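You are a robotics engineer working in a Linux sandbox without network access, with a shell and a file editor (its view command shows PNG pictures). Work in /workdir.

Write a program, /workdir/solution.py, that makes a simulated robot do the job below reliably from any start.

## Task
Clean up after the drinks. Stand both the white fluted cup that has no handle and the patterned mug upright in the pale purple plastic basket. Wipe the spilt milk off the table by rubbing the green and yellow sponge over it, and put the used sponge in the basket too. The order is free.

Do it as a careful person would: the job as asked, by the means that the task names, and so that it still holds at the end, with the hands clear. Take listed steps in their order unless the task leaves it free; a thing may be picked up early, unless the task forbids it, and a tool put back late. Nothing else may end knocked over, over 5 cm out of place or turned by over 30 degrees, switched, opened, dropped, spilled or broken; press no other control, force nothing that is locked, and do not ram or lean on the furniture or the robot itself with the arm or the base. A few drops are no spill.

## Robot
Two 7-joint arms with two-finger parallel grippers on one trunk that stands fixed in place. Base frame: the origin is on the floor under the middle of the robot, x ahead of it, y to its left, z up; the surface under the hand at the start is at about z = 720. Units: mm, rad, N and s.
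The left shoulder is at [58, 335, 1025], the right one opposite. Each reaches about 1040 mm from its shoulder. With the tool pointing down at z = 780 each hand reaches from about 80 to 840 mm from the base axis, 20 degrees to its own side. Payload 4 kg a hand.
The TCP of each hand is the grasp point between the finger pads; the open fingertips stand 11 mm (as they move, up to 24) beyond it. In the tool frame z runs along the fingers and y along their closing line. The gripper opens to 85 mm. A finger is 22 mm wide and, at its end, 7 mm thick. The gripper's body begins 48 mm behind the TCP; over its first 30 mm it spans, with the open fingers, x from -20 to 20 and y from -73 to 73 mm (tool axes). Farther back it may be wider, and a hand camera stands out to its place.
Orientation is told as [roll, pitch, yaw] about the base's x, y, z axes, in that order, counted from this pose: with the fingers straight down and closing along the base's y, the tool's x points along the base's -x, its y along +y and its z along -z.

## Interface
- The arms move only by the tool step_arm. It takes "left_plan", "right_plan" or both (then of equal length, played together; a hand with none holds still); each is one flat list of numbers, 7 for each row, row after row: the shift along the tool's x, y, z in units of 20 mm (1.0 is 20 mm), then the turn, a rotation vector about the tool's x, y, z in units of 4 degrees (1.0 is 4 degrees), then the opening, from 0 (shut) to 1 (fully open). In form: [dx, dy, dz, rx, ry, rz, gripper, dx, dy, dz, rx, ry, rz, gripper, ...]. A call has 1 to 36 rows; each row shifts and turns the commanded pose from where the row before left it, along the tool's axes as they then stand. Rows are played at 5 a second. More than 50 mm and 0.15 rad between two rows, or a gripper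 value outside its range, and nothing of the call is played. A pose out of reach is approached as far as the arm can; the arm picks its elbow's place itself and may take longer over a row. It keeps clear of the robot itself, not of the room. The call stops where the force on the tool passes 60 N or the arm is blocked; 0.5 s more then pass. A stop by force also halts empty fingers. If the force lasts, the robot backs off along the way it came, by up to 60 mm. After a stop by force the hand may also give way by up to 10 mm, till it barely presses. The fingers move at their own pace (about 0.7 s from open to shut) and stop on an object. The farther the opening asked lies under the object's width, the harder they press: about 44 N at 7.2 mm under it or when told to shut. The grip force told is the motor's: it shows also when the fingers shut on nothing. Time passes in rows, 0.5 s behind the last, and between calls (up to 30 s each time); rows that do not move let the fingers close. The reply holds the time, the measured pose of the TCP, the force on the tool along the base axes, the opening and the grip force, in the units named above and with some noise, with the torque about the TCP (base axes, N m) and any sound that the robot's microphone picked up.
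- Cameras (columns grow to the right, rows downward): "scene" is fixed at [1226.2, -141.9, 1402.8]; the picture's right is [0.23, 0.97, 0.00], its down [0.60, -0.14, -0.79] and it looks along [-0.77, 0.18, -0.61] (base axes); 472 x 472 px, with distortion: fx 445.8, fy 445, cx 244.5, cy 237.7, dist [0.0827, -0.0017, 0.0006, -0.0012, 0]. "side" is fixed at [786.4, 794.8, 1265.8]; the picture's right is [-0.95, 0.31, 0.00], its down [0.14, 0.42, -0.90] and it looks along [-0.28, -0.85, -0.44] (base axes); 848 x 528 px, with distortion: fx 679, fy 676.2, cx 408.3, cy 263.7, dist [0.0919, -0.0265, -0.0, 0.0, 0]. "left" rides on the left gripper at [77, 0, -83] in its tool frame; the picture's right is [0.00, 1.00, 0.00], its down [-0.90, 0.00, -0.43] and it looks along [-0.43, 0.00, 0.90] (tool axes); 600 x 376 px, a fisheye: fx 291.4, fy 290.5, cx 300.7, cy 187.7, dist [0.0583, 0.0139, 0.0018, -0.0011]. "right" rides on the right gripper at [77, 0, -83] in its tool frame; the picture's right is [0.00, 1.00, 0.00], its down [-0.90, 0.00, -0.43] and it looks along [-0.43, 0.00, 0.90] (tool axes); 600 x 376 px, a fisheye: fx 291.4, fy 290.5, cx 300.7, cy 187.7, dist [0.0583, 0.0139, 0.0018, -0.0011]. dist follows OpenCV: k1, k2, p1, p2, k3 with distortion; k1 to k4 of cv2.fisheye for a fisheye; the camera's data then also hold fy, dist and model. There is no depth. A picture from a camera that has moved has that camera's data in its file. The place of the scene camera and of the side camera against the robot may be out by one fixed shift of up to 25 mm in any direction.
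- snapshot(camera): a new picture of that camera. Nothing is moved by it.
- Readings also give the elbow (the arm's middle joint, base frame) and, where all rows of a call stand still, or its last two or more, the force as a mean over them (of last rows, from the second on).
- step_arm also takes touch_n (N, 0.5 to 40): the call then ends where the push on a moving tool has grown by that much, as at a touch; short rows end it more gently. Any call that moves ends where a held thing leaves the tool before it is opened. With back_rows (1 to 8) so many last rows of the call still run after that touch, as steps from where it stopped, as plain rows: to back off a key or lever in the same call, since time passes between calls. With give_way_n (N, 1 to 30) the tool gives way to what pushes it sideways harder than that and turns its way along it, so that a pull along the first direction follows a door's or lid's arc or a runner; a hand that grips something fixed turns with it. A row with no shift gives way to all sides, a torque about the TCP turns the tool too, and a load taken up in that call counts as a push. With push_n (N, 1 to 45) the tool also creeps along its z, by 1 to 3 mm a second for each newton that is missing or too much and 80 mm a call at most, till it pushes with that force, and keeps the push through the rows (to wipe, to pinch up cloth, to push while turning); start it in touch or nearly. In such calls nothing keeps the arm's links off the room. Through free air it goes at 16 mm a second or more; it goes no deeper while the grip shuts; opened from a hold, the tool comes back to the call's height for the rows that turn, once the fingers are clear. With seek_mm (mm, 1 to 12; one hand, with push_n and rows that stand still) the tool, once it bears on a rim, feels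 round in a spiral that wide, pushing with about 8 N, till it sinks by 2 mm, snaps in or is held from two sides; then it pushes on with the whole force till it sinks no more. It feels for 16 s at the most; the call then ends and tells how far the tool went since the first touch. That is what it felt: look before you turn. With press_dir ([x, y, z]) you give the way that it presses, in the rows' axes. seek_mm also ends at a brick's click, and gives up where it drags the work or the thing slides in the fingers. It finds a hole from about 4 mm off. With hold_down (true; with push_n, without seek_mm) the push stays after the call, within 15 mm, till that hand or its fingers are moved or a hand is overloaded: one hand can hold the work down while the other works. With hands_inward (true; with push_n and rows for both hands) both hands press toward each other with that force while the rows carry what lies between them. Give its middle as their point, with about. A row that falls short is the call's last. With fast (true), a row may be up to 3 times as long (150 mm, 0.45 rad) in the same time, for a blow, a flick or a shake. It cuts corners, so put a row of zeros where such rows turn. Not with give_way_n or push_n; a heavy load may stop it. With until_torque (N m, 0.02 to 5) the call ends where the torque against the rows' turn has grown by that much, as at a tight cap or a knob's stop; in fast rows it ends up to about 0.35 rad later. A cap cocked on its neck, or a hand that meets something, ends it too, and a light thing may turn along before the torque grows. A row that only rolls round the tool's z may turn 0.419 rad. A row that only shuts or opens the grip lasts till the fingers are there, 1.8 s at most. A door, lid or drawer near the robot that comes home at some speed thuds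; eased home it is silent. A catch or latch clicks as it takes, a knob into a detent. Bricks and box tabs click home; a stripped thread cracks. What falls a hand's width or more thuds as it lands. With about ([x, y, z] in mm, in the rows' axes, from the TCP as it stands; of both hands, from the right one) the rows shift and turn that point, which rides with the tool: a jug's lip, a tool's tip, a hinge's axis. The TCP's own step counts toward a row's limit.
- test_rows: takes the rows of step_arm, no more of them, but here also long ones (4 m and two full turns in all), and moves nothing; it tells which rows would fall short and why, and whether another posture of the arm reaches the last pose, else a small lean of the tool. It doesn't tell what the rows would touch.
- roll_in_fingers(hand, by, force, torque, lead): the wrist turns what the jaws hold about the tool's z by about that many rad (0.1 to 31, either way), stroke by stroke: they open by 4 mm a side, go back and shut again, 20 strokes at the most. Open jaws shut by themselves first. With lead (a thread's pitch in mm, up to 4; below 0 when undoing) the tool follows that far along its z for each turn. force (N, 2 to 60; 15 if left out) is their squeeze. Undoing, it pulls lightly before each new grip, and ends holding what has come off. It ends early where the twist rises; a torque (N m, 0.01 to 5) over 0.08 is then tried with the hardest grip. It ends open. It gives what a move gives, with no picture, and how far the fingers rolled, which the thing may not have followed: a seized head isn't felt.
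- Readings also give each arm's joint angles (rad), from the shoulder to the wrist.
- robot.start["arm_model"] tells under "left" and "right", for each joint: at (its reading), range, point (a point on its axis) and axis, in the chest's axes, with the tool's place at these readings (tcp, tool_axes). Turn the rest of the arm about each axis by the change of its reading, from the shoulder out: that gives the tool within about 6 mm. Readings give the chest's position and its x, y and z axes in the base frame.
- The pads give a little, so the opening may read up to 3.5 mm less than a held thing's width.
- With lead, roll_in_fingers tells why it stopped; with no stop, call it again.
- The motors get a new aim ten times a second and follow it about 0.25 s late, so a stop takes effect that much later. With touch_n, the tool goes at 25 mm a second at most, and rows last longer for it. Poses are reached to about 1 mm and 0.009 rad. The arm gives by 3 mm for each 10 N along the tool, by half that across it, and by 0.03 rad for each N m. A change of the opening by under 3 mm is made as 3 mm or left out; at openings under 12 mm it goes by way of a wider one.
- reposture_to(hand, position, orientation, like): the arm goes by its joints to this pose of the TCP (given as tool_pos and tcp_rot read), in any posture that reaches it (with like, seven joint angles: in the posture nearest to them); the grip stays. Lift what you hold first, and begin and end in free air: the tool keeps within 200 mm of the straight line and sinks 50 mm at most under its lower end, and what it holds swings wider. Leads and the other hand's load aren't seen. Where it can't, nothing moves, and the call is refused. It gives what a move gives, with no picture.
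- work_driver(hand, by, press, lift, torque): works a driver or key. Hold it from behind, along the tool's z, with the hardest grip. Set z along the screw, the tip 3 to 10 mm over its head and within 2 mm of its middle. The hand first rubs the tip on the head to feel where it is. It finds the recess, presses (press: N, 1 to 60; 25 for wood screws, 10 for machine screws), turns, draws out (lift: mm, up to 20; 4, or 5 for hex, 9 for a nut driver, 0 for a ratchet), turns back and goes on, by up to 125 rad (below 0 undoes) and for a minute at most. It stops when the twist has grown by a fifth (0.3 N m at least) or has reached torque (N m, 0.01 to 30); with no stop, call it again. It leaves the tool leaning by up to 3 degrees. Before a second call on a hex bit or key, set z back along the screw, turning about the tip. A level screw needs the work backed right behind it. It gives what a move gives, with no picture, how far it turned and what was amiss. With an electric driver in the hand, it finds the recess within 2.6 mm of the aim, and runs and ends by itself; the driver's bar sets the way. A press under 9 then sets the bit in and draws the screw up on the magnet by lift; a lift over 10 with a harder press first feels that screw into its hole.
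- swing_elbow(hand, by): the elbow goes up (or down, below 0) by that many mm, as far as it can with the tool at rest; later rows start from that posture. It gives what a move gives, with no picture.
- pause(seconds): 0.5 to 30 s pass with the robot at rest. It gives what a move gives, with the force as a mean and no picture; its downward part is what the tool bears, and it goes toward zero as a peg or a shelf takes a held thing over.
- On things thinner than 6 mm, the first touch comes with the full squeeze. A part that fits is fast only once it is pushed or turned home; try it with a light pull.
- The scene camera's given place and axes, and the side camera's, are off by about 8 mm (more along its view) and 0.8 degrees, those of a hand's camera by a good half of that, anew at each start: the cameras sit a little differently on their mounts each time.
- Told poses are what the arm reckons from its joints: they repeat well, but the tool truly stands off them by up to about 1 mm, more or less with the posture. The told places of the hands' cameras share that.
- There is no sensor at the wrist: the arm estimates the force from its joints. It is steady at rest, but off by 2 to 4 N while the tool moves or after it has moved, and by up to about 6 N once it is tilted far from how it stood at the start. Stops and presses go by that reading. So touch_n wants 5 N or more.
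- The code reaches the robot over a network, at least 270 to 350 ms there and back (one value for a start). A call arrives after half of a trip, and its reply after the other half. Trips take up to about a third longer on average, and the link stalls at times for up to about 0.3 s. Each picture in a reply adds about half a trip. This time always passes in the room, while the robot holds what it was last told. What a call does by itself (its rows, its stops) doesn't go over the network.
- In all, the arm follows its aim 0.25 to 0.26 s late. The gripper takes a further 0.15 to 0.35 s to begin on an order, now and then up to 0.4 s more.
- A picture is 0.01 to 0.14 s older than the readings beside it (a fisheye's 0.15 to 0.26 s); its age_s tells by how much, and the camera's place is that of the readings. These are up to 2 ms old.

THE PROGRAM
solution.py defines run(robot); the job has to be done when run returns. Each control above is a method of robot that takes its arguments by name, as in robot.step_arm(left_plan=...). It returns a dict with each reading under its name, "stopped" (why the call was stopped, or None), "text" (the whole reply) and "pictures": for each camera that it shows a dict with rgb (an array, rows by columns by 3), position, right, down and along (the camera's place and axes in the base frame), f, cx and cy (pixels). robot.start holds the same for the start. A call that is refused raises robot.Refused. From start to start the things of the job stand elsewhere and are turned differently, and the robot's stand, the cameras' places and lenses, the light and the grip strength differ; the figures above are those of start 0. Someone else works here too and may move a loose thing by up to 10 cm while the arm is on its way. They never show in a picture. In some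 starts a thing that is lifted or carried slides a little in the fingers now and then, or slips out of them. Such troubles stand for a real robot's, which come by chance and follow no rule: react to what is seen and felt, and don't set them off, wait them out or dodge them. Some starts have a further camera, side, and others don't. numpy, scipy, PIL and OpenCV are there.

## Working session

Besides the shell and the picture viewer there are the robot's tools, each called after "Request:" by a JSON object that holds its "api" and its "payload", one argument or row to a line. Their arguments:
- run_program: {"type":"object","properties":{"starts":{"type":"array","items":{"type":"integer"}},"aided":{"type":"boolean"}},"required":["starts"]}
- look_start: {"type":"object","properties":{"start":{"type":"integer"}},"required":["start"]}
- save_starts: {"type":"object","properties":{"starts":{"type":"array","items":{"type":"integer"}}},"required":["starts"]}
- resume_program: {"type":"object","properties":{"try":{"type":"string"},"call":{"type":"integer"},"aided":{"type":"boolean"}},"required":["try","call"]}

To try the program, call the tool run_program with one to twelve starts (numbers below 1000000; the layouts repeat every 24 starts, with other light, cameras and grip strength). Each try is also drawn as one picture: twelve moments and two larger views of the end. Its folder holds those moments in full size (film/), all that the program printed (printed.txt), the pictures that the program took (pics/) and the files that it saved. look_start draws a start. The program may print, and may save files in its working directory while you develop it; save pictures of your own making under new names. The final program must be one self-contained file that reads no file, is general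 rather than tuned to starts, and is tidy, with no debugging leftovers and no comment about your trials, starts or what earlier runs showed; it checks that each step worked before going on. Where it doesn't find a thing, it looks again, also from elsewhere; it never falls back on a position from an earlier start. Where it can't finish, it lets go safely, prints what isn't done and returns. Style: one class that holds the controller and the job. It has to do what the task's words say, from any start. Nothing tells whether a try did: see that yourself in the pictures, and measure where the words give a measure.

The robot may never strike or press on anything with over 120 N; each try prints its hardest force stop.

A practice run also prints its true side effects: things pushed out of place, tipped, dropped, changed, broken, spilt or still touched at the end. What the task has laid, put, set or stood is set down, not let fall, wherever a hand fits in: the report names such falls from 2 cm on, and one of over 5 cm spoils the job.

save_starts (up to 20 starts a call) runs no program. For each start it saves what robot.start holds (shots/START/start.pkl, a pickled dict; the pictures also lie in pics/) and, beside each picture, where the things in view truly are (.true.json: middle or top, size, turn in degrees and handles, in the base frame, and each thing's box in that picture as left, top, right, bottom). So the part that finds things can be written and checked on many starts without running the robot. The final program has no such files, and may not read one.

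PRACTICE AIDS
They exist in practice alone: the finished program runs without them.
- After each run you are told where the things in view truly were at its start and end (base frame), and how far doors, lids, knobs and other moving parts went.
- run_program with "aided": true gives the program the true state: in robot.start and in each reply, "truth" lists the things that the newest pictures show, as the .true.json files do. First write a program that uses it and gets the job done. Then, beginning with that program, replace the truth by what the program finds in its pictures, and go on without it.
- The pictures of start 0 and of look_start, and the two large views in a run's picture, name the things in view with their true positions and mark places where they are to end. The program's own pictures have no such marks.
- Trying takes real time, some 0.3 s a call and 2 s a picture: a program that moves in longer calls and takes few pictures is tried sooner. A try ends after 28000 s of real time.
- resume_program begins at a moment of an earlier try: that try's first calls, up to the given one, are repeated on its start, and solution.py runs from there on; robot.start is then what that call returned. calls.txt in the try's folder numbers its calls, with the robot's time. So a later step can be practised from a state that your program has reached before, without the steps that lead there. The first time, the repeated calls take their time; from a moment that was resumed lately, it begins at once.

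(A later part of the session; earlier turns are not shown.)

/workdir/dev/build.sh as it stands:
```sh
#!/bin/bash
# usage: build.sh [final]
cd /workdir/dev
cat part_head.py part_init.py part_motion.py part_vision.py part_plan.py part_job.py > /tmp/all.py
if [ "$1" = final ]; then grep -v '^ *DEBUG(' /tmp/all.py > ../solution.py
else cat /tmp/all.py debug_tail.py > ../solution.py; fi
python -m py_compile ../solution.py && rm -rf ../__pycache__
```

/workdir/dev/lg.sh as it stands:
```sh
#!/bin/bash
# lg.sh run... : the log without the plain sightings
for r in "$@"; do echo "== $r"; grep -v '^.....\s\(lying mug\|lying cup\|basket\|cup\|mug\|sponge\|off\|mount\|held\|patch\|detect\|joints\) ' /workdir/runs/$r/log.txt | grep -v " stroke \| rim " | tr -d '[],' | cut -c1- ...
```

```bash
cd /workdir/dev; ./build.sh final; python -m pyflakes ../solution.py 2>&1 | head; python - <<'E'
import ast,re,collections
src=open('/workdir/solution.py').read(); tree=ast.parse(src)
names=collections.Counter(re.findall(r'[A-Za-z_][A-Za-z_0-9]*',src))
for n in ast.walk(tree):
    if isinstance(n,ast.FunctionDef):
        if names[n.name]<2: print('unused fn',n.name)
        st={x.id for x in ast.walk(n) if isinstance(x,ast.Name) and isinstance(x.ctx,ast.Store)}|{a.arg for a in n.args.args}
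        ld={x.id for x in ast.walk(n) if isinstance(x,ast.Name) and isinstance(x.ctx,ast.Load)}
        if st-ld-{'_'}: print(n.name,st-ld)
for k,v in names.items():
    if k.isupper() and v<2: print('const',k)
print(max(len(l) for l in src.splitlines()), sum(len(l)>120 for l in src.splitlines()), len(src.splitlines()))
E
./build.sh; cp ../solution.py /tmp/v40.py
```

```text
python3.13: No module named pyflakes
unused fn __init__
const MORPH_ELLIPSE
const INTER_LINEAR
const BORDER_CONSTANT
const BORDER_REPLICATE
const TM_CCOEFF_NORMED
const TM_CCORR
const MORPH_CLOSE
const DIST_L2
131 17 1231
```

Request:
{"api": "run_program", "payload": {
  "starts": [40,41,42,43,44,45,46,47,48,49,50,51]
}}

```text
start 40: the program ran to its end; ended at 280 s after 108 calls; force stops 0; side effects: none; picture: runs/023_start40/film.png
truly, at the start (base frame, mm): white fluted cup middle [699.0, 254.0, 757.0], turned 11.0 degrees; plastic basket top [369.0, -71.0, 723.0], turned -12.0 degrees; patterned mug middle [836.0, 214.0, 763.0], turned 6.0 degrees; sponge middle [897.0, 73.0, 736.0]; plastic basket middle [369.0, -71.0, 771.0], turned -12.0 degrees; zip bag middle [400.0, -30.0, 726.0], its own corners [[329.0, 62.0, 728.0], [299.0, -87.0, 726.0], [466.0, -121.0, 724.0], [496.0, 28.0, 725.0]], 100% lying open; large paper tissue middle [371.0, -47.0, 725.0], its own corners [[320.0, 6.0, 727.0], [305.0, -80.0, 726.0], [422.0, -100.0, 725.0], [436.0, -14.0, 724.0]], 100% lying open; small paper tissue middle [372.0, -3.0, 724.0], its own corners [[334.0, 36.0, 725.0], [325.0, -29.0, 724.0], [409.0, -41.0, 724.0], [419.0, 23.0, 724.0]], 100% lying open; drinking glass middle [380.0, 400.0, 772.0], turned 90.0 degrees; tiny off-white bottle cap middle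 [615.0, 350.0, 764.0], turned 90.0 degrees
truly, at the end (base frame, mm): white fluted cup middle [411.0, -153.0, 760.0], turned 10.0 degrees; plastic basket top [369.0, -71.0, 723.0], turned -12.0 degrees; patterned mug middle [325.0, -125.0, 766.0], turned 13.0 degrees; sponge middle [380.0, -17.0, 743.0]; plastic basket middle [369.0, -71.0, 771.0], turned -12.0 degrees; small pink-lidded box lid middle [440.0, 570.0, 761.0], turned 62.0 degrees; drinking glass middle [380.0, 400.0, 772.0], turned 90.0 degrees; small pink-lidded box middle [440.0, 570.0, 741.0], turned 62.0 degrees; black mesh pen cup middle [335.0, 710.0, 769.0], turned 90.0 degrees; small blue stapler arm middle [445.0, 710.0, 741.0], turned to -0.0 degrees (shut 0.0, open 13.0); small blue stapler middle [445.0, 710.0, 730.0], turned 125.0 degrees; kettle lid middle [629.0, 802.0, 923.0], turned to -0.0 degrees (shut 0.0, open 85.0); sugar box lid middle [335.0, 870.0, 786.0], turned 98.0 degrees
truly, parts that move: steel stapler arm turns from 0 (shut) to 13 (open) degrees: -0 at the start, -0 to -0 on the way, -0 at the end; table cutlery drawer slides from 0 (shut) to 280 (open) mm: 0 at the start, 0 to 0 on the way, 0 at the end; small blue stapler arm turns from 0 (shut) to 13 (open) degrees: -0 at the start, -0 to -0 on the way, -0 at the end; kettle lid turns from 0 (shut) to 85 (open) degrees: -0 at the start, -0 to -0 on the way, -0 at the end
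Done.

start 41: the program ran to its end; ended at 271 s after 105 calls; force stops 0; side effects: none; picture: runs/023_start41/film.png
truly, at the start (base frame, mm): white fluted cup middle [643.0, -232.0, 757.0], turned -51.0 degrees; plastic basket top [696.0, 150.0, 723.0], turned 170.0 degrees; patterned mug middle [369.0, 218.0, 763.0], turned -26.0 degrees; sponge middle [378.0, -168.0, 736.0]; plastic basket middle [696.0, 150.0, 771.0], turned 170.0 degrees; tiny off-white bottle cap middle [635.0, -350.0, 764.0], turned -90.0 degrees
truly, at the end (base frame, mm): white fluted cup middle [759.0, 209.0, 760.0], turned 9.0 degrees; plastic basket top [696.0, 150.0, 723.0], turned 170.0 degrees; patterned mug middle [670.0, 238.0, 766.0], turned 40.0 degrees; sponge middle [685.0, 96.0, 743.0]; plastic basket middle [696.0, 150.0, 771.0], turned 170.0 degrees; small purple bottle cap middle [545.0, -640.0, 786.0], turned -90.0 degrees; small purple bottle middle [545.0, -640.0, 755.0], turned -90.0 degrees; kettle lid middle [621.0, -802.0, 923.0], turned to -0.0 degrees (shut 0.0, open 85.0); steel stapler arm middle [522.0, -369.0, 728.0], turned to -0.0 degrees (shut 0.0, open 13.0); steel stapler middle [535.0, -376.0, 729.0], turned -115.0 degrees
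truly, parts that move: steel stapler arm turns from 0 (shut) to 13 (open) degrees: -0 at the start, -0 to -0 on the way, -0 at the end; kettle lid turns from 0 (shut) to 85 (open) degrees: -0 at the start, -0 to -0 on the way, -0 at the end
Done.

start 42: the program ran to its end; ended at 298 s after 110 calls; force stops 0; side effects: none; picture: runs/023_start42/film.png
truly, at the start (base frame, mm): white fluted cup middle [580.0, 234.0, 757.0], turned 39.0 degrees; plastic basket top [378.0, -50.0, 723.0], turned 4.0 degrees; patterned mug middle [940.0, -112.0, 763.0], turned 135.0 degrees; sponge middle [836.0, 339.0, 736.0]; plastic basket middle [378.0, -50.0, 771.0], turned 4.0 degrees; drinking glass middle [380.0, 400.0, 772.0], turned 90.0 degrees; tiny off-white bottle cap middle [615.0, 350.0, 764.0], turned 90.0 degrees; large paper tissue middle [373.0, -26.0, 725.0], its own corners [[310.0, 11.0, 727.0], [319.0, -76.0, 726.0], [436.0, -63.0, 725.0], [427.0, 23.0, 724.0]], 100% lying open; zip bag middle [397.0, -2.0, 726.0], its own corners [[303.0, 67.0, 727.0], [315.0, -84.0, 726.0], [485.0, -71.0, 724.0], [473.0, 80.0, 725.0]], 100% lying open; small paper tissue middle [362.0, 17.0, 724.0], its own corners [[315.0, 43.0, 725.0], [323.0, -21.0, 724.0], [409.0, -10.0, 724.0], [400.0, 55.0, 724.0]], 100% lying open; tiny off-white bottle middle [615.0, 350.0, 744.0], turned 90.0 degrees
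truly, at the end (base frame, mm): white fluted cup middle [433.0, -115.0, 760.0], turned 39.0 degrees; plastic basket top [378.0, -50.0, 723.0], turned 4.0 degrees; patterned mug middle [323.0, -107.0, 766.0], turned 124.0 degrees; sponge middle [355.0, 3.0, 743.0]; plastic basket middle [378.0, -50.0, 771.0], turned 4.0 degrees; small pink-lidded box lid middle [440.0, 570.0, 761.0], turned 62.0 degrees; drinking glass middle [380.0, 400.0, 772.0], turned 90.0 degrees; small pink-lidded box middle [440.0, 570.0, 741.0], turned 62.0 degrees; black mesh pen cup middle [335.0, 710.0, 769.0], turned 90.0 degrees; small blue stapler arm middle [445.0, 710.0, 741.0], turned to -0.0 degrees (shut 0.0, open 13.0); small blue stapler middle [445.0, 710.0, 730.0], turned 125.0 degrees; kettle lid middle [629.0, 802.0, 923.0], turned to -0.0 degrees (shut 0.0, open 85.0); sugar box lid middle [335.0, 870.0, 786.0], turned 98.0 degrees
truly, parts that move: steel stapler arm turns from 0 (shut) to 13 (open) degrees: -0 at the start, -0 to -0 on the way, -0 at the end; table cutlery drawer slides from 0 (shut) to 280 (open) mm: 0 at the start, 0 to 0 on the way, 0 at the end; small blue stapler arm turns from 0 (shut) to 13 (open) degrees: -0 at the start, -0 to -0 on the way, -0 at the end; kettle lid turns from 0 (shut) to 85 (open) degrees: -0 at the start, -0 to -0 on the way, -0 at the end; table stationery drawer slides from 0 (shut) to 280 (open) mm: 0 at the start, 0 to 0 on the way, 0 at the end
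Done.

start 43: the program ran to its end; ended at 375 s after 141 calls; force stops 0; side effects: none; picture: runs/023_start43/film.png
truly, at the start (base frame, mm): white fluted cup middle [586.0, 266.0, 757.0], turned 14.0 degrees; plastic basket top [434.0, -155.0, 723.0], turned 82.0 degrees; patterned mug middle [948.0, -117.0, 763.0], turned -119.0 degrees; sponge middle [933.0, 39.0, 736.0]; plastic basket middle [434.0, -155.0, 771.0], turned 82.0 degrees; large paper tissue middle [410.0, -155.0, 725.0], its own corners [[360.0, -208.0, 727.0], [446.0, -218.0, 726.0], [460.0, -101.0, 725.0], [374.0, -91.0, 724.0]], 100% lying open; zip bag middle [391.0, -126.0, 726.0], its own corners [[304.0, -202.0, 727.0], [454.0, -224.0, 726.0], [478.0, -55.0, 724.0], [328.0, -34.0, 725.0]], 100% lying open; small paper tissue middle [366.0, -156.0, 724.0], its own corners [[329.0, -196.0, 725.0], [394.0, -202.0, 724.0], [402.0, -116.0, 724.0], [337.0, -110.0, 724.0]], 100% lying open; tiny off-white bottle cap middle [615.0, 350.0, 764.0], turned 90.0 degrees; drinking glass middle [380.0, 400.0, 772.0], turned 90.0 degrees
truly, at the end (base frame, mm): white fluted cup middle [515.0, -113.0, 760.0], turned 24.0 degrees; plastic basket top [434.0, -155.0, 723.0], turned 82.0 degrees; patterned mug middle [481.0, -210.0, 766.0], turned 160.0 degrees; sponge middle [383.0, -123.0, 742.0]; plastic basket middle [434.0, -155.0, 771.0], turned 82.0 degrees; small pink-lidded box lid middle [440.0, 570.0, 761.0], turned 62.0 degrees; drinking glass middle [380.0, 400.0, 772.0], turned 90.0 degrees; small pink-lidded box middle [440.0, 570.0, 741.0], turned 62.0 degrees; black mesh pen cup middle [335.0, 710.0, 769.0], turned 90.0 degrees; small blue stapler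 arm middle [445.0, 710.0, 741.0], turned to -0.0 degrees (shut 0.0, open 13.0); small blue stapler middle [445.0, 710.0, 730.0], turned 125.0 degrees; kettle lid middle [629.0, 802.0, 923.0], turned to -0.0 degrees (shut 0.0, open 85.0); sugar box lid middle [335.0, 870.0, 786.0], turned 98.0 degrees
truly, parts that move: steel stapler arm turns from 0 (shut) to 13 (open) degrees: -0 at the start, -0 to -0 on the way, -0 at the end; table cutlery drawer slides from 0 (shut) to 280 (open) mm: 0 at the start, 0 to 0 on the way, 0 at the end; small blue stapler arm turns from 0 (shut) to 13 (open) degrees: -0 at the start, -0 to -0 on the way, -0 at the end; kettle lid turns from 0 (shut) to 85 (open) degrees: -0 at the start, -0 to -0 on the way, -0 at the end
Trouble: the arm fell short of its aim
Done.

start 44: the program ran to its end; ended at 279 s after 99 calls; force stops 0; side effects: none; picture: runs/023_start44/film.png
truly, at the start (base frame, mm): white fluted cup middle [447.0, 324.0, 757.0], turned 73.0 degrees; plastic basket top [343.0, -77.0, 723.0], turned 10.0 degrees; patterned mug middle [842.0, -163.0, 763.0], turned -155.0 degrees; sponge middle [813.0, 256.0, 736.0]; plastic basket middle [343.0, -77.0, 771.0], turned 10.0 degrees; tiny off-white bottle cap middle [565.0, 400.0, 764.0], turned 90.0 degrees; tiny off-white bottle middle [565.0, 400.0, 744.0], turned 90.0 degrees; drinking glass middle [330.0, 450.0, 772.0], turned 90.0 degrees; steel stapler middle [664.0, 426.0, 729.0], turned 65.0 degrees; steel stapler arm middle [678.0, 420.0, 728.0], turned to -0.0 degrees (shut 0.0, open 13.0); large paper tissue middle [335.0, -53.0, 725.0], its own corners [[269.0, -23.0, 727.0], [286.0, -108.0, 726.0], [402.0, -83.0, 725.0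], [384.0, 1.0, 724.0]], 100% lying open; zip bag middle [356.0, -26.0, 726.0], its own corners [[256.0, 33.0, 727.0], [283.0, -116.0, 726.0], [452.0, -85.0, 724.0], [424.0, 64.0, 725.0]], 100% lying open; small paper tissue middle [320.0, -11.0, 724.0], its own corners [[270.0, 10.0, 725.0], [285.0, -53.0, 724.0], [369.0, -33.0, 724.0], [354.0, 30.0, 724.0]], 100% lying open; small pink-lidded box lid middle [390.0, 620.0, 761.0], turned 62.0 degrees; small pink-lidded box middle [390.0, 620.0, 741.0], turned 62.0 degrees
truly, at the end (base frame, mm): white fluted cup middle [308.0, -155.0, 760.0], turned 42.0 degrees; plastic basket top [343.0, -77.0, 723.0], turned 10.0 degrees; patterned mug middle [393.0, -135.0, 766.0], turned 145.0 degrees; sponge middle [335.0, -20.0, 743.0]; plastic basket middle [343.0, -77.0, 771.0], turned 10.0 degrees; drinking glass middle [330.0, 450.0, 772.0], turned 90.0 degrees; small pink-lidded box lid middle [390.0, 620.0, 761.0], turned 62.0 degrees; small pink-lidded box middle [390.0, 620.0, 741.0], turned 62.0 degrees; black mesh pen cup middle [285.0, 760.0, 769.0], turned 90.0 degrees; small blue stapler arm middle [395.0, 760.0, 741.0], turned to -0.0 degrees (shut 0.0, open 13.0); tiny off-white bottle cap middle [565.0, 400.0, 764.0], turned 90.0 degrees; small blue stapler middle [395.0, 760.0, 730.0], turned 125.0 degrees; kettle lid middle [579.0, 852.0, 923.0], turned to -0.0 degrees (shut 0.0, open 85.0); tiny off-white bottle middle [565.0, 400.0, 744.0], turned 90.0 degrees
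truly, parts that move: steel stapler arm turns from 0 (shut) to 13 (open) degrees: -0 at the start, -0 to -0 on the way, -0 at the end; small blue stapler arm turns from 0 (shut) to 13 (open) degrees: -0 at the start, -0 to -0 on the way, -0 at the end; kettle lid turns from 0 (shut) to 85 (open) degrees: -0 at the start, -0 to -0 on the way, -0 at the end
Done.

start 45: the program ran to its end; ended at 245 s after 99 calls; force stops 0; side effects: none; picture: runs/023_start45/film.png
truly, at the start (base frame, mm): white fluted cup middle [576.0, -50.0, 757.0], turned 17.0 degrees; plastic basket top [800.0, 202.0, 723.0], turned 77.0 degrees; patterned mug middle [369.0, 50.0, 763.0], turned -179.0 degrees; sponge middle [497.0, -207.0, 736.0]; plastic basket middle [800.0, 202.0, 771.0], turned 77.0 degrees
truly, at the end (base frame, mm): white fluted cup middle [881.0, 236.0, 760.0], turned 17.0 degrees; plastic basket top [800.0, 202.0, 723.0], turned 77.0 degrees; patterned mug middle [848.0, 150.0, 766.0], turned 121.0 degrees; sponge middle [748.0, 213.0, 743.0]; plastic basket middle [800.0, 202.0, 771.0], turned 77.0 degrees; small purple bottle cap middle [595.0, -590.0, 786.0], turned -90.0 degrees; small purple bottle middle [595.0, -590.0, 755.0], turned -90.0 degrees; kettle lid middle [671.0, -752.0, 923.0], turned to -0.0 degrees (shut 0.0, open 85.0)
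truly, parts that move: steel stapler arm turns from 0 (shut) to 13 (open) degrees: -0 at the start, -0 to -0 on the way, -0 at the end; kettle lid turns from 0 (shut) to 85 (open) degrees: -0 at the start, -0 to -0 on the way, -0 at the end
Done.

start 46: the program ran to its end; ended at 281 s after 109 calls; force stops 0; side effects: none; picture: runs/023_start46/film.png
truly, at the start (base frame, mm): white fluted cup middle [636.0, 295.0, 757.0], turned 177.0 degrees; plastic basket top [451.0, -138.0, 723.0], turned -81.0 degrees; patterned mug middle [854.0, -75.0, 763.0], turned 164.0 degrees; sponge middle [887.0, 42.0, 736.0]; plastic basket middle [451.0, -138.0, 771.0], turned -81.0 degrees; large paper tissue middle [473.0, -131.0, 725.0], its own corners [[505.0, -65.0, 727.0], [420.0, -81.0, 726.0], [442.0, -197.0, 725.0], [527.0, -181.0, 724.0]], 100% lying open; zip bag middle [500.0, -153.0, 726.0], its own corners [[561.0, -54.0, 727.0], [411.0, -78.0, 726.0], [438.0, -247.0, 724.0], [588.0, -222.0, 725.0]], 100% lying open; small paper tissue middle [515.0, -117.0, 724.0], its own corners [[538.0, -68.0, 725.0], [475.0, -81.0, 724.0], [492.0, -166.0, 724.0], [556.0, -152.0, 724.0]], 100% lying open; drinking glass middle [380.0, 450.0, 772.0], turned 90.0 degrees; tiny off-white bottle cap middle [615.0, 400.0, 764.0], turned 90.0 degrees
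truly, at the end (base frame, mm): white fluted cup middle [390.0, -197.0, 760.0], turned 178.0 degrees; plastic basket top [451.0, -138.0, 723.0], turned -81.0 degrees; patterned mug middle [374.0, -106.0, 766.0], turned -94.0 degrees; sponge middle [507.0, -131.0, 743.0]; plastic basket middle [451.0, -138.0, 771.0], turned -81.0 degrees; drinking glass middle [380.0, 450.0, 772.0], turned 90.0 degrees; small pink-lidded box lid middle [440.0, 620.0, 761.0], turned 62.0 degrees; small pink-lidded box middle [440.0, 620.0, 741.0], turned 62.0 degrees; black mesh pen cup middle [335.0, 760.0, 769.0], turned 90.0 degrees; small blue stapler arm middle [445.0, 760.0, 741.0], turned to -0.0 degrees (shut 0.0, open 13.0); small blue stapler middle [445.0, 760.0, 730.0], turned 125.0 degrees; tiny off-white bottle cap middle [615.0, 400.0, 764.0], turned 90.0 degrees
truly, parts that move: steel stapler arm turns from 0 (shut) to 13 (open) degrees: -0 at the start, -0 to -0 on the way, -0 at the end; table cutlery drawer slides from 0 (shut) to 280 (open) mm: 0 at the start, 0 to 0 on the way, 0 at the end; small blue stapler arm turns from 0 (shut) to 13 (open) degrees: -0 at the start, -0 to -0 on the way, -0 at the end
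Done.

start 47: the program ran to its end; ended at 261 s after 95 calls; force stops 0; side effects: none; picture: runs/023_start47/film.png
truly, at the start (base frame, mm): white fluted cup middle [666.0, -288.0, 757.0], turned 141.0 degrees; plastic basket top [778.0, 225.0, 723.0], turned -90.0 degrees; patterned mug middle [435.0, 306.0, 763.0], turned 172.0 degrees; sponge middle [311.0, -8.0, 736.0]; plastic basket middle [779.0, 224.0, 771.0], turned -90.0 degrees; tiny off-white bottle cap middle [585.0, -300.0, 764.0], turned -90.0 degrees
truly, at the end (base frame, mm): white fluted cup middle [708.0, 173.0, 760.0], turned 73.0 degrees; plastic basket top [779.0, 225.0, 723.0], turned -90.0 degrees; patterned mug middle [697.0, 265.0, 766.0], turned -136.0 degrees; sponge middle [837.0, 243.0, 743.0]; plastic basket middle [779.0, 225.0, 771.0], turned -90.0 degrees; small purple bottle cap middle [495.0, -590.0, 786.0], turned -90.0 degrees; kettle lid middle [571.0, -752.0, 923.0], turned to -0.0 degrees (shut 0.0, open 85.0); small purple bottle middle [495.0, -590.0, 755.0], turned -90.0 degrees; kettle switch middle [570.0, -848.0, 922.0], turned to -0.0 degrees (shut 0.0, open 12.0); steel kettle middle [570.0, -772.0, 831.0], turned -90.0 degrees; steel stapler arm middle [472.0, -319.0, 728.0], turned to -0.0 degrees (shut 0.0, open 13.0); steel stapler middle [486.0, -326.0, 729.0], turned -115.0 degrees
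truly, parts that move: steel stapler arm turns from 0 (shut) to 13 (open) degrees: -0 at the start, -0 to -0 on the way, -0 at the end; small blue stapler arm turns from 0 (shut) to 13 (open) degrees: -0 at the start, -0 to -0 on the way, -0 at the end; kettle lid turns from 0 (shut) to 85 (open) degrees: -0 at the start, -0 to -0 on the way, -0 at the end; kettle switch turns from 0 (shut) to 12 (open) degrees: -0 at the start, -0 to -0 on the way, -0 at the end
Done.

start 48: the program ran to its end; ended at 946 s after 320 calls; force stops 0; side effects: fluted cup tipped; mug is still touched; fluted cup was dropped, not set down; white fluted cup was let fall 20 cm into its place; picture: runs/023_start48/film.png
truly, at the start (base frame, mm): white fluted cup middle [665.0, 170.0, 757.0], turned 175.0 degrees; plastic basket top [328.0, -89.0, 723.0], turned 4.0 degrees; patterned mug middle [812.0, -173.0, 763.0], turned 169.0 degrees; sponge middle [595.0, 269.0, 736.0]; plastic basket middle [328.0, -89.0, 771.0], turned 4.0 degrees; zip bag middle [347.0, -40.0, 726.0], its own corners [[254.0, 29.0, 727.0], [264.0, -122.0, 726.0], [435.0, -110.0, 724.0], [423.0, 42.0, 725.0]], 100% lying open; large paper tissue middle [323.0, -64.0, 725.0], its own corners [[260.0, -27.0, 727.0], [269.0, -114.0, 726.0], [386.0, -102.0, 725.0], [377.0, -15.0, 724.0]], 100% lying open; small paper tissue middle [312.0, -21.0, 724.0], its own corners [[265.0, 5.0, 725.0], [274.0, -59.0, 724.0], [359.0, -48.0, 724.0], [351.0, 16.0, 724.0]], 100% lying open; tiny off-white bottle cap middle [565.0, 400.0, 764.0], turned 90.0 degrees
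truly, at the end (base frame, mm): white fluted cup middle [276.0, 17.0, 759.0], turned -52.0 degrees; plastic basket top [328.0, -88.0, 723.0], turned 4.0 degrees; patterned mug middle [304.0, -536.0, 1047.0], turned 180.0 degrees; sponge middle [349.0, -32.0, 742.0]; plastic basket middle [328.0, -88.0, 771.0], turned 4.0 degrees; drinking glass middle [330.0, 450.0, 772.0], turned 90.0 degrees; small pink-lidded box lid middle [390.0, 620.0, 761.0], turned 62.0 degrees; small pink-lidded box middle [390.0, 620.0, 741.0], turned 62.0 degrees; black mesh pen cup middle [285.0, 760.0, 769.0], turned 90.0 degrees; small blue stapler arm middle [395.0, 760.0, 741.0], turned to -0.0 degrees (shut 0.0, open 13.0); tiny off-white bottle cap middle [565.0, 400.0, 764.0], turned 90.0 degrees; small blue stapler middle [395.0, 760.0, 730.0], turned 125.0 degrees; kettle lid middle [579.0, 852.0, 923.0], turned to -0.0 degrees (shut 0.0, open 85.0); tiny off-white bottle middle [565.0, 400.0, 744.0], turned 90.0 degrees
truly, parts that move: steel stapler arm turns from 0 (shut) to 13 (open) degrees: -0 at the start, -0 to -0 on the way, -0 at the end; table cutlery drawer slides from 0 (shut) to 280 (open) mm: 0 at the start, 0 to 0 on the way, 0 at the end; small blue stapler arm turns from 0 (shut) to 13 (open) degrees: -0 at the start, -0 to -0 on the way, -0 at the end; kettle lid turns from 0 (shut) to 85 (open) degrees: -0 at the start, -0 to -0 on the way, -0 at the end
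Trouble: the cup met something on its way down
Trouble: the cup met something on its way down
Trouble: the cup met something on its way down
Trouble: the cup met something on its way down
Trouble: the cup met something on its way down
Trouble: the cup met something on its way down
Trouble: the cup met something on its way down
Trouble: the cup met something on its way down
Trouble: the cup met something on its way down
Trouble: the cup met something on its way down
Trouble: the cup met something on its way down
Trouble: the cup met something on its way down
Trouble: the cup met something on its way down
Trouble: the cup met something on its way down
Trouble: the cup met something on its way down
Trouble: the cup met something on its way down
Trouble: the cup met something on its way down
Trouble: the cup met something on its way down
Trouble: the cup met something on its way down
Trouble: the cup met something on its way down
Trouble: the cup met something on its way down
Trouble: the cup met something on its way down
Trouble: the cup met something on its way down
Trouble: the cup met something on its way down
Trouble: the cup met something on its way down
Trouble: the cup met something on its way down
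Trouble: the cup met something on its way down
Trouble: stopped in row 7 (left hand): the held thing left the tool; the commanded pose is now the measured one
Trouble: the arm fell short of its aim
Trouble: the arm fell short of its aim
Trouble: the arm fell short of its aim
Trouble: the mug is not where it was
Not done: cup, mug

start 49: the program ran to its end; ended at 260 s after 97 calls; force stops 0; side effects: none; picture: runs/023_start49/film.png
truly, at the start (base frame, mm): white fluted cup middle [623.0, 251.0, 757.0], turned -127.0 degrees; plastic basket top [436.0, -138.0, 723.0], turned 0.0 degrees; patterned mug middle [873.0, -20.0, 763.0], turned 150.0 degrees; sponge middle [888.0, 197.0, 736.0]; plastic basket middle [436.0, -138.0, 771.0], turned 0.0 degrees; large paper tissue middle [433.0, -114.0, 725.0], its own corners [[373.0, -72.0, 727.0], [375.0, -159.0, 726.0], [493.0, -155.0, 725.0], [490.0, -68.0, 724.0]], 100% lying open; zip bag middle [458.0, -91.0, 726.0], its own corners [[370.0, -15.0, 727.0], [371.0, -167.0, 726.0], [542.0, -166.0, 724.0], [540.0, -14.0, 725.0]], 100% lying open; small paper tissue middle [424.0, -70.0, 724.0], its own corners [[379.0, -40.0, 725.0], [384.0, -105.0, 724.0], [469.0, -100.0, 724.0], [465.0, -35.0, 724.0]], 100% lying open; drinking glass middle [380.0, 400.0, 772.0], turned 90.0 degrees; tiny off-white bottle cap middle [615.0, 350.0, 764.0], turned 90.0 degrees
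truly, at the end (base frame, mm): white fluted cup middle [489.0, -207.0, 760.0], turned -113.0 degrees; plastic basket top [436.0, -138.0, 723.0], turned 0.0 degrees; patterned mug middle [397.0, -208.0, 766.0], turned 39.0 degrees; sponge middle [436.0, -82.0, 743.0]; plastic basket middle [436.0, -138.0, 771.0], turned 0.0 degrees; small pink-lidded box lid middle [440.0, 570.0, 761.0], turned 62.0 degrees; drinking glass middle [380.0, 400.0, 772.0], turned 90.0 degrees; small pink-lidded box middle [440.0, 570.0, 741.0], turned 62.0 degrees; black mesh pen cup middle [335.0, 710.0, 769.0], turned 90.0 degrees; small blue stapler arm middle [445.0, 710.0, 741.0], turned to -0.0 degrees (shut 0.0, open 13.0); small blue stapler middle [445.0, 710.0, 730.0], turned 125.0 degrees; kettle lid middle [629.0, 802.0, 923.0], turned to -0.0 degrees (shut 0.0, open 85.0); sugar box lid middle [335.0, 870.0, 786.0], turned 98.0 degrees
truly, parts that move: steel stapler arm turns from 0 (shut) to 13 (open) degrees: -0 at the start, -0 to -0 on the way, -0 at the end; table cutlery drawer slides from 0 (shut) to 280 (open) mm: 0 at the start, 0 to 0 on the way, 0 at the end; small blue stapler arm turns from 0 (shut) to 13 (open) degrees: -0 at the start, -0 to -0 on the way, -0 at the end; kettle lid turns from 0 (shut) to 85 (open) degrees: -0 at the start, -0 to -0 on the way, -0 at the end
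Done.

start 50: the program ran to its end; ended at 287 s after 102 calls; force stops 0; side effects: none; picture: runs/023_start50/film.png
truly, at the start (base frame, mm): white fluted cup middle [451.0, 316.0, 757.0], turned -83.0 degrees; plastic basket top [493.0, -115.0, 723.0], turned -179.0 degrees; patterned mug middle [707.0, -161.0, 763.0], turned 32.0 degrees; sponge middle [860.0, 208.0, 736.0]; plastic basket middle [493.0, -115.0, 771.0], turned -179.0 degrees; zip bag middle [472.0, -162.0, 726.0], its own corners [[561.0, -236.0, 728.0], [558.0, -84.0, 726.0], [387.0, -88.0, 724.0], [391.0, -240.0, 725.0]], 100% lying open; small paper tissue middle [506.0, -182.0, 724.0], its own corners [[551.0, -211.0, 725.0], [546.0, -146.0, 724.0], [460.0, -153.0, 724.0], [465.0, -218.0, 724.0]], 100% lying open; large paper tissue middle [497.0, -139.0, 725.0], its own corners [[558.0, -179.0, 727.0], [553.0, -92.0, 726.0], [435.0, -99.0, 725.0], [440.0, -185.0, 724.0]], 100% lying open; tiny off-white bottle cap middle [565.0, 400.0, 764.0], turned 90.0 degrees; drinking glass middle [330.0, 450.0, 772.0], turned 90.0 degrees; tiny off-white bottle middle [565.0, 400.0, 744.0], turned 90.0 degrees
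truly, at the end (base frame, mm): white fluted cup middle [541.0, -43.0, 760.0], turned -83.0 degrees; plastic basket top [493.0, -115.0, 723.0], turned -179.0 degrees; patterned mug middle [454.0, -35.0, 766.0], turned 42.0 degrees; sponge middle [499.0, -170.0, 743.0]; plastic basket middle [493.0, -115.0, 771.0], turned -179.0 degrees; drinking glass middle [330.0, 450.0, 772.0], turned 90.0 degrees; small pink-lidded box lid middle [390.0, 620.0, 761.0], turned 62.0 degrees; small pink-lidded box middle [390.0, 620.0, 741.0], turned 62.0 degrees; black mesh pen cup middle [285.0, 760.0, 769.0], turned 90.0 degrees; small blue stapler arm middle [395.0, 760.0, 741.0], turned to -0.0 degrees (shut 0.0, open 13.0); tiny off-white bottle cap middle [565.0, 400.0, 764.0], turned 90.0 degrees; small blue stapler middle [395.0, 760.0, 730.0], turned 125.0 degrees; kettle lid middle [579.0, 852.0, 923.0], turned to -0.0 degrees (shut 0.0, open 85.0); tiny off-white bottle middle [565.0, 400.0, 744.0], turned 90.0 degrees
truly, parts that move: steel stapler arm turns from 0 (shut) to 13 (open) degrees: -0 at the start, -0 to -0 on the way, -0 at the end; table cutlery drawer slides from 0 (shut) to 280 (open) mm: 0 at the start, 0 to 0 on the way, 0 at the end; small blue stapler arm turns from 0 (shut) to 13 (open) degrees: -0 at the start, -0 to -0 on the way, -0 at the end; kettle lid turns from 0 (shut) to 85 (open) degrees: -0 at the start, -0 to -0 on the way, -0 at the end
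Done.

start 51: the program ran to its end; ended at 284 s after 102 calls; force stops 0; side effects: none; picture: runs/023_start51/film.png
truly, at the start (base frame, mm): white fluted cup middle [467.0, 215.0, 757.0], turned -53.0 degrees; plastic basket top [422.0, -175.0, 723.0], turned 90.0 degrees; patterned mug middle [714.0, 4.0, 763.0], turned -89.0 degrees; sponge middle [901.0, -55.0, 736.0]; plastic basket middle [421.0, -174.0, 771.0], turned 90.0 degrees; large paper tissue middle [398.0, -178.0, 725.0], its own corners [[357.0, -238.0, 727.0], [443.0, -235.0, 726.0], [439.0, -117.0, 725.0], [353.0, -120.0, 724.0]], 100% lying open; zip bag middle [375.0, -152.0, 726.0], its own corners [[300.0, -241.0, 727.0], [451.0, -240.0, 726.0], [451.0, -69.0, 724.0], [299.0, -70.0, 725.0]], 100% lying open; small paper tissue middle [354.0, -186.0, 724.0], its own corners [[324.0, -230.0, 725.0], [389.0, -227.0, 724.0], [385.0, -141.0, 724.0], [320.0, -144.0, 724.0]], 100% lying open; drinking glass middle [380.0, 400.0, 772.0], turned 90.0 degrees; tiny off-white bottle cap middle [615.0, 350.0, 764.0], turned 90.0 degrees; tiny off-white bottle middle [615.0, 350.0, 744.0], turned 90.0 degrees
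truly, at the end (base frame, mm): white fluted cup middle [491.0, -124.0, 760.0], turned -54.0 degrees; plastic basket top [422.0, -175.0, 723.0], turned 90.0 degrees; patterned mug middle [477.0, -215.0, 766.0], turned 151.0 degrees; sponge middle [350.0, -173.0, 742.0]; plastic basket middle [422.0, -175.0, 771.0], turned 90.0 degrees; small pink-lidded box lid middle [440.0, 570.0, 761.0], turned 62.0 degrees; drinking glass middle [380.0, 400.0, 772.0], turned 90.0 degrees; small pink-lidded box middle [440.0, 570.0, 741.0], turned 62.0 degrees; black mesh pen cup middle [335.0, 710.0, 769.0], turned 90.0 degrees; small blue stapler arm middle [445.0, 710.0, 741.0], turned to -0.0 degrees (shut 0.0, open 13.0); small blue stapler middle [445.0, 710.0, 730.0], turned 125.0 degrees; kettle lid middle [629.0, 802.0, 923.0], turned to -0.0 degrees (shut 0.0, open 85.0); sugar box lid middle [335.0, 870.0, 786.0], turned 98.0 degrees
truly, parts that move: steel stapler arm turns from 0 (shut) to 13 (open) degrees: -0 at the start, -0 to -0 on the way, -0 at the end; table cutlery drawer slides from 0 (shut) to 280 (open) mm: 0 at the start, 0 to 0 on the way, 0 at the end; small blue stapler arm turns from 0 (shut) to 13 (open) degrees: -0 at the start, -0 to -0 on the way, -0 at the end; kettle lid turns from 0 (shut) to 85 (open) degrees: -0 at the start, -0 to -0 on the way, -0 at the end
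Done.
```

```bash
cd /workdir/dev; ./lg.sh 023_start48 | head -24; echo ...; ./lg.sh 023_start48 | tail -42; grep -n -B12 -A3 TROUBLE ../runs/023_start43/log.txt | cut -c1-130
```

```text
== 023_start48
 12.4 survey 551.3 151.8 720.5 1173
 12.4 pick cup left 665.3 170.6 769.0 -30.0 8.0
 34.9 gripped 70.0 25.1
 36.9 drop cup left 385.3 -155.1 772.0 -30.0 8.0
 46.0 touch 34.5 70.8 -1.9 4.9 1.0
 46.0 TROUBLE the cup met something on its way down
 46.0 drop cup left 650.0 -30.0 769.0 -30.0 7.8
 55.4 touch 34.4 70.8 0.3 1.9 1.8
 55.4 TROUBLE the cup met something on its way down
 55.4 drop cup left 650.0 -30.0 769.0 -30.0 8.0
 63.5 touch 34.0 70.8 -0.1 2.5 1.7
 63.5 TROUBLE the cup met something on its way down
 78.4 survey 551.3 151.8 720.5 0
 78.4 drop cup left 385.5 -155.2 772.0 -30.0 0.0
103.5 touch 34.9 70.4 -1.8 2.3 3.3
103.5 TROUBLE the cup met something on its way down
103.5 drop cup left 680.0 90.0 769.0 -30.0 0.2
114.8 touch 34.8 70.4 -1.5 4.3 1.5
114.8 TROUBLE the cup met something on its way down
114.8 drop cup left 680.0 90.0 769.0 -30.0 0.2
123.5 touch 35.2 70.4 0.9 2.5 0.4
123.5 TROUBLE the cup met something on its way down
138.6 survey 551.3 151.8 720.5 5
...
461.3 TROUBLE the cup met something on its way down
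461.3 drop cup left 680.0 90.0 769.0 -30.0 -0.1
469.4 touch 34.3 70.0 -0.5 1.5 1.5
469.4 TROUBLE the cup met something on its way down
491.8 survey 551.8 152.6 720.5 0
491.8 drop cup left 385.4 -155.5 772.0 -30.0 0.0
515.3 touch 36.6 69.3 -0.1 -0.2 -1.4
515.3 TROUBLE the cup met something on its way down
515.3 drop cup left 680.0 90.0 769.0 -30.0 0.1
525.7 touch 36.4 69.3 0.1 2.2 0.3
525.7 TROUBLE the cup met something on its way down
525.7 drop cup left 680.0 90.0 769.0 -30.0 0.1
534.5 touch 35.9 68.9 -0.5 2.8 -1.4
534.5 TROUBLE the cup met something on its way down
557.2 survey 551.8 152.6 720.5 282
557.2 drop cup left 385.5 -155.2 772.0 -30.0 0.0
574.5 TROUBLE stopped in row 7 (left hand): the held thing left the tool; the commanded pose is now the measur
597.1 survey 551.8 152.6 720.5 0
597.1 pick mug right 829.1 -175.3 779.0 -10.0 24.0
624.8 gripped 74.4 25.1
627.0 drop mug right 385.3 -154.9 782.0 -40.0 24.0
633.0 TROUBLE the arm fell short of its aim
633.0 drop mug right 650.0 -30.0 779.0 -40.0 23.8
635.1 TROUBLE the arm fell short of its aim
635.1 drop mug right 650.0 -30.0 779.0 -40.0 23.7
637.2 TROUBLE the arm fell short of its aim
678.3 survey 551.8 152.6 720.5 0
678.3 drop mug left 385.4 -155.3 782.0 -30.0 16.0
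700.4 touch -10.0 85.1 0.1 1.2 1.8
706.2 TROUBLE the mug is not where it was
749.4 survey 551.8 152.6 720.5 887
749.4 pick sponge left 594.2 269.7 752.0 -5.4 0.0
767.4 gripped 30.4 12.5
769.5 wipe 516.6 103.9 752.0 588.3 198.5 752.0 -10.0 0.0 3 0.02
806.9 change inf
806.9 wipe 516.6 103.9 752.0 588.3 198.5 752.0 -10.0 -0.2 3 0.0
846.2 change 1416.0
846.2 wipe 516.6 103.9 752.0 588.3 198.5 752.0 -10.0 -0.3 3 0.0
884.2 change 0.0
884.2 drop sponge left 346.3 -32.5 760.0 -50.0 -0.4
895.6 touch 9.4 29.7 -0.4 1.6 2.5
930.0 survey 551.8 152.6 720.5 0
36-100.7 detect mug 0.82 [0.82, 0.0, 0.0, 0.0]
37-100.7 mug [638.0, 159.0, 720.0, -2.5] [-7.4, -6.2, 0.0, 0.0]
38-100.7 pick mug left [638.0, 159.0, 779.0] [0.0, 8.0]
39-103.0 mug [638.3, 158.7, 720.0, -2.5] [0.27, -0.29, 0.0, 0.0]
40-105.4 mug [638.3, 159.0, 720.0, -2.5] [-0.02, 0.27, 0.0, 0.0]
41-112.3 gripped 75.6 21.7
42-114.4 drop mug left [496.7, -215.9, 782.0] [-60.0, 8.0]
43-117.3 rim 1 0.52 0.98
44-124.7 touch -0.45 75.6 [-0.9, 0.9, -2.6]
45-128.0 mug [496.4, -216.1, 723.0, -3.6] [-0.18, -1.15, 0.0, 0.0]
46-128.0 pick sponge right [919.4, 27.1, 749.0] [39.1, 48.0]
47-139.2 sponge [933.1, 38.3, 720.0, 0.7] [-0.21, -0.21, 0.0, -0.01]
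48:142.3 TROUBLE the arm fell short of its aim
49-144.9 joints left [0.17, 0.08, 0.92, 1.7, -0.06, 1.4, 0.76]
50-144.9 joints right [3.06, -1.48, 1.59, 0.81, 1.54, 0.78, -0.07]
51-167.0 basket [434.9, -155.4, 720.0, -0.1] [-0.19, -0.37, 0.0, 0.0]
```

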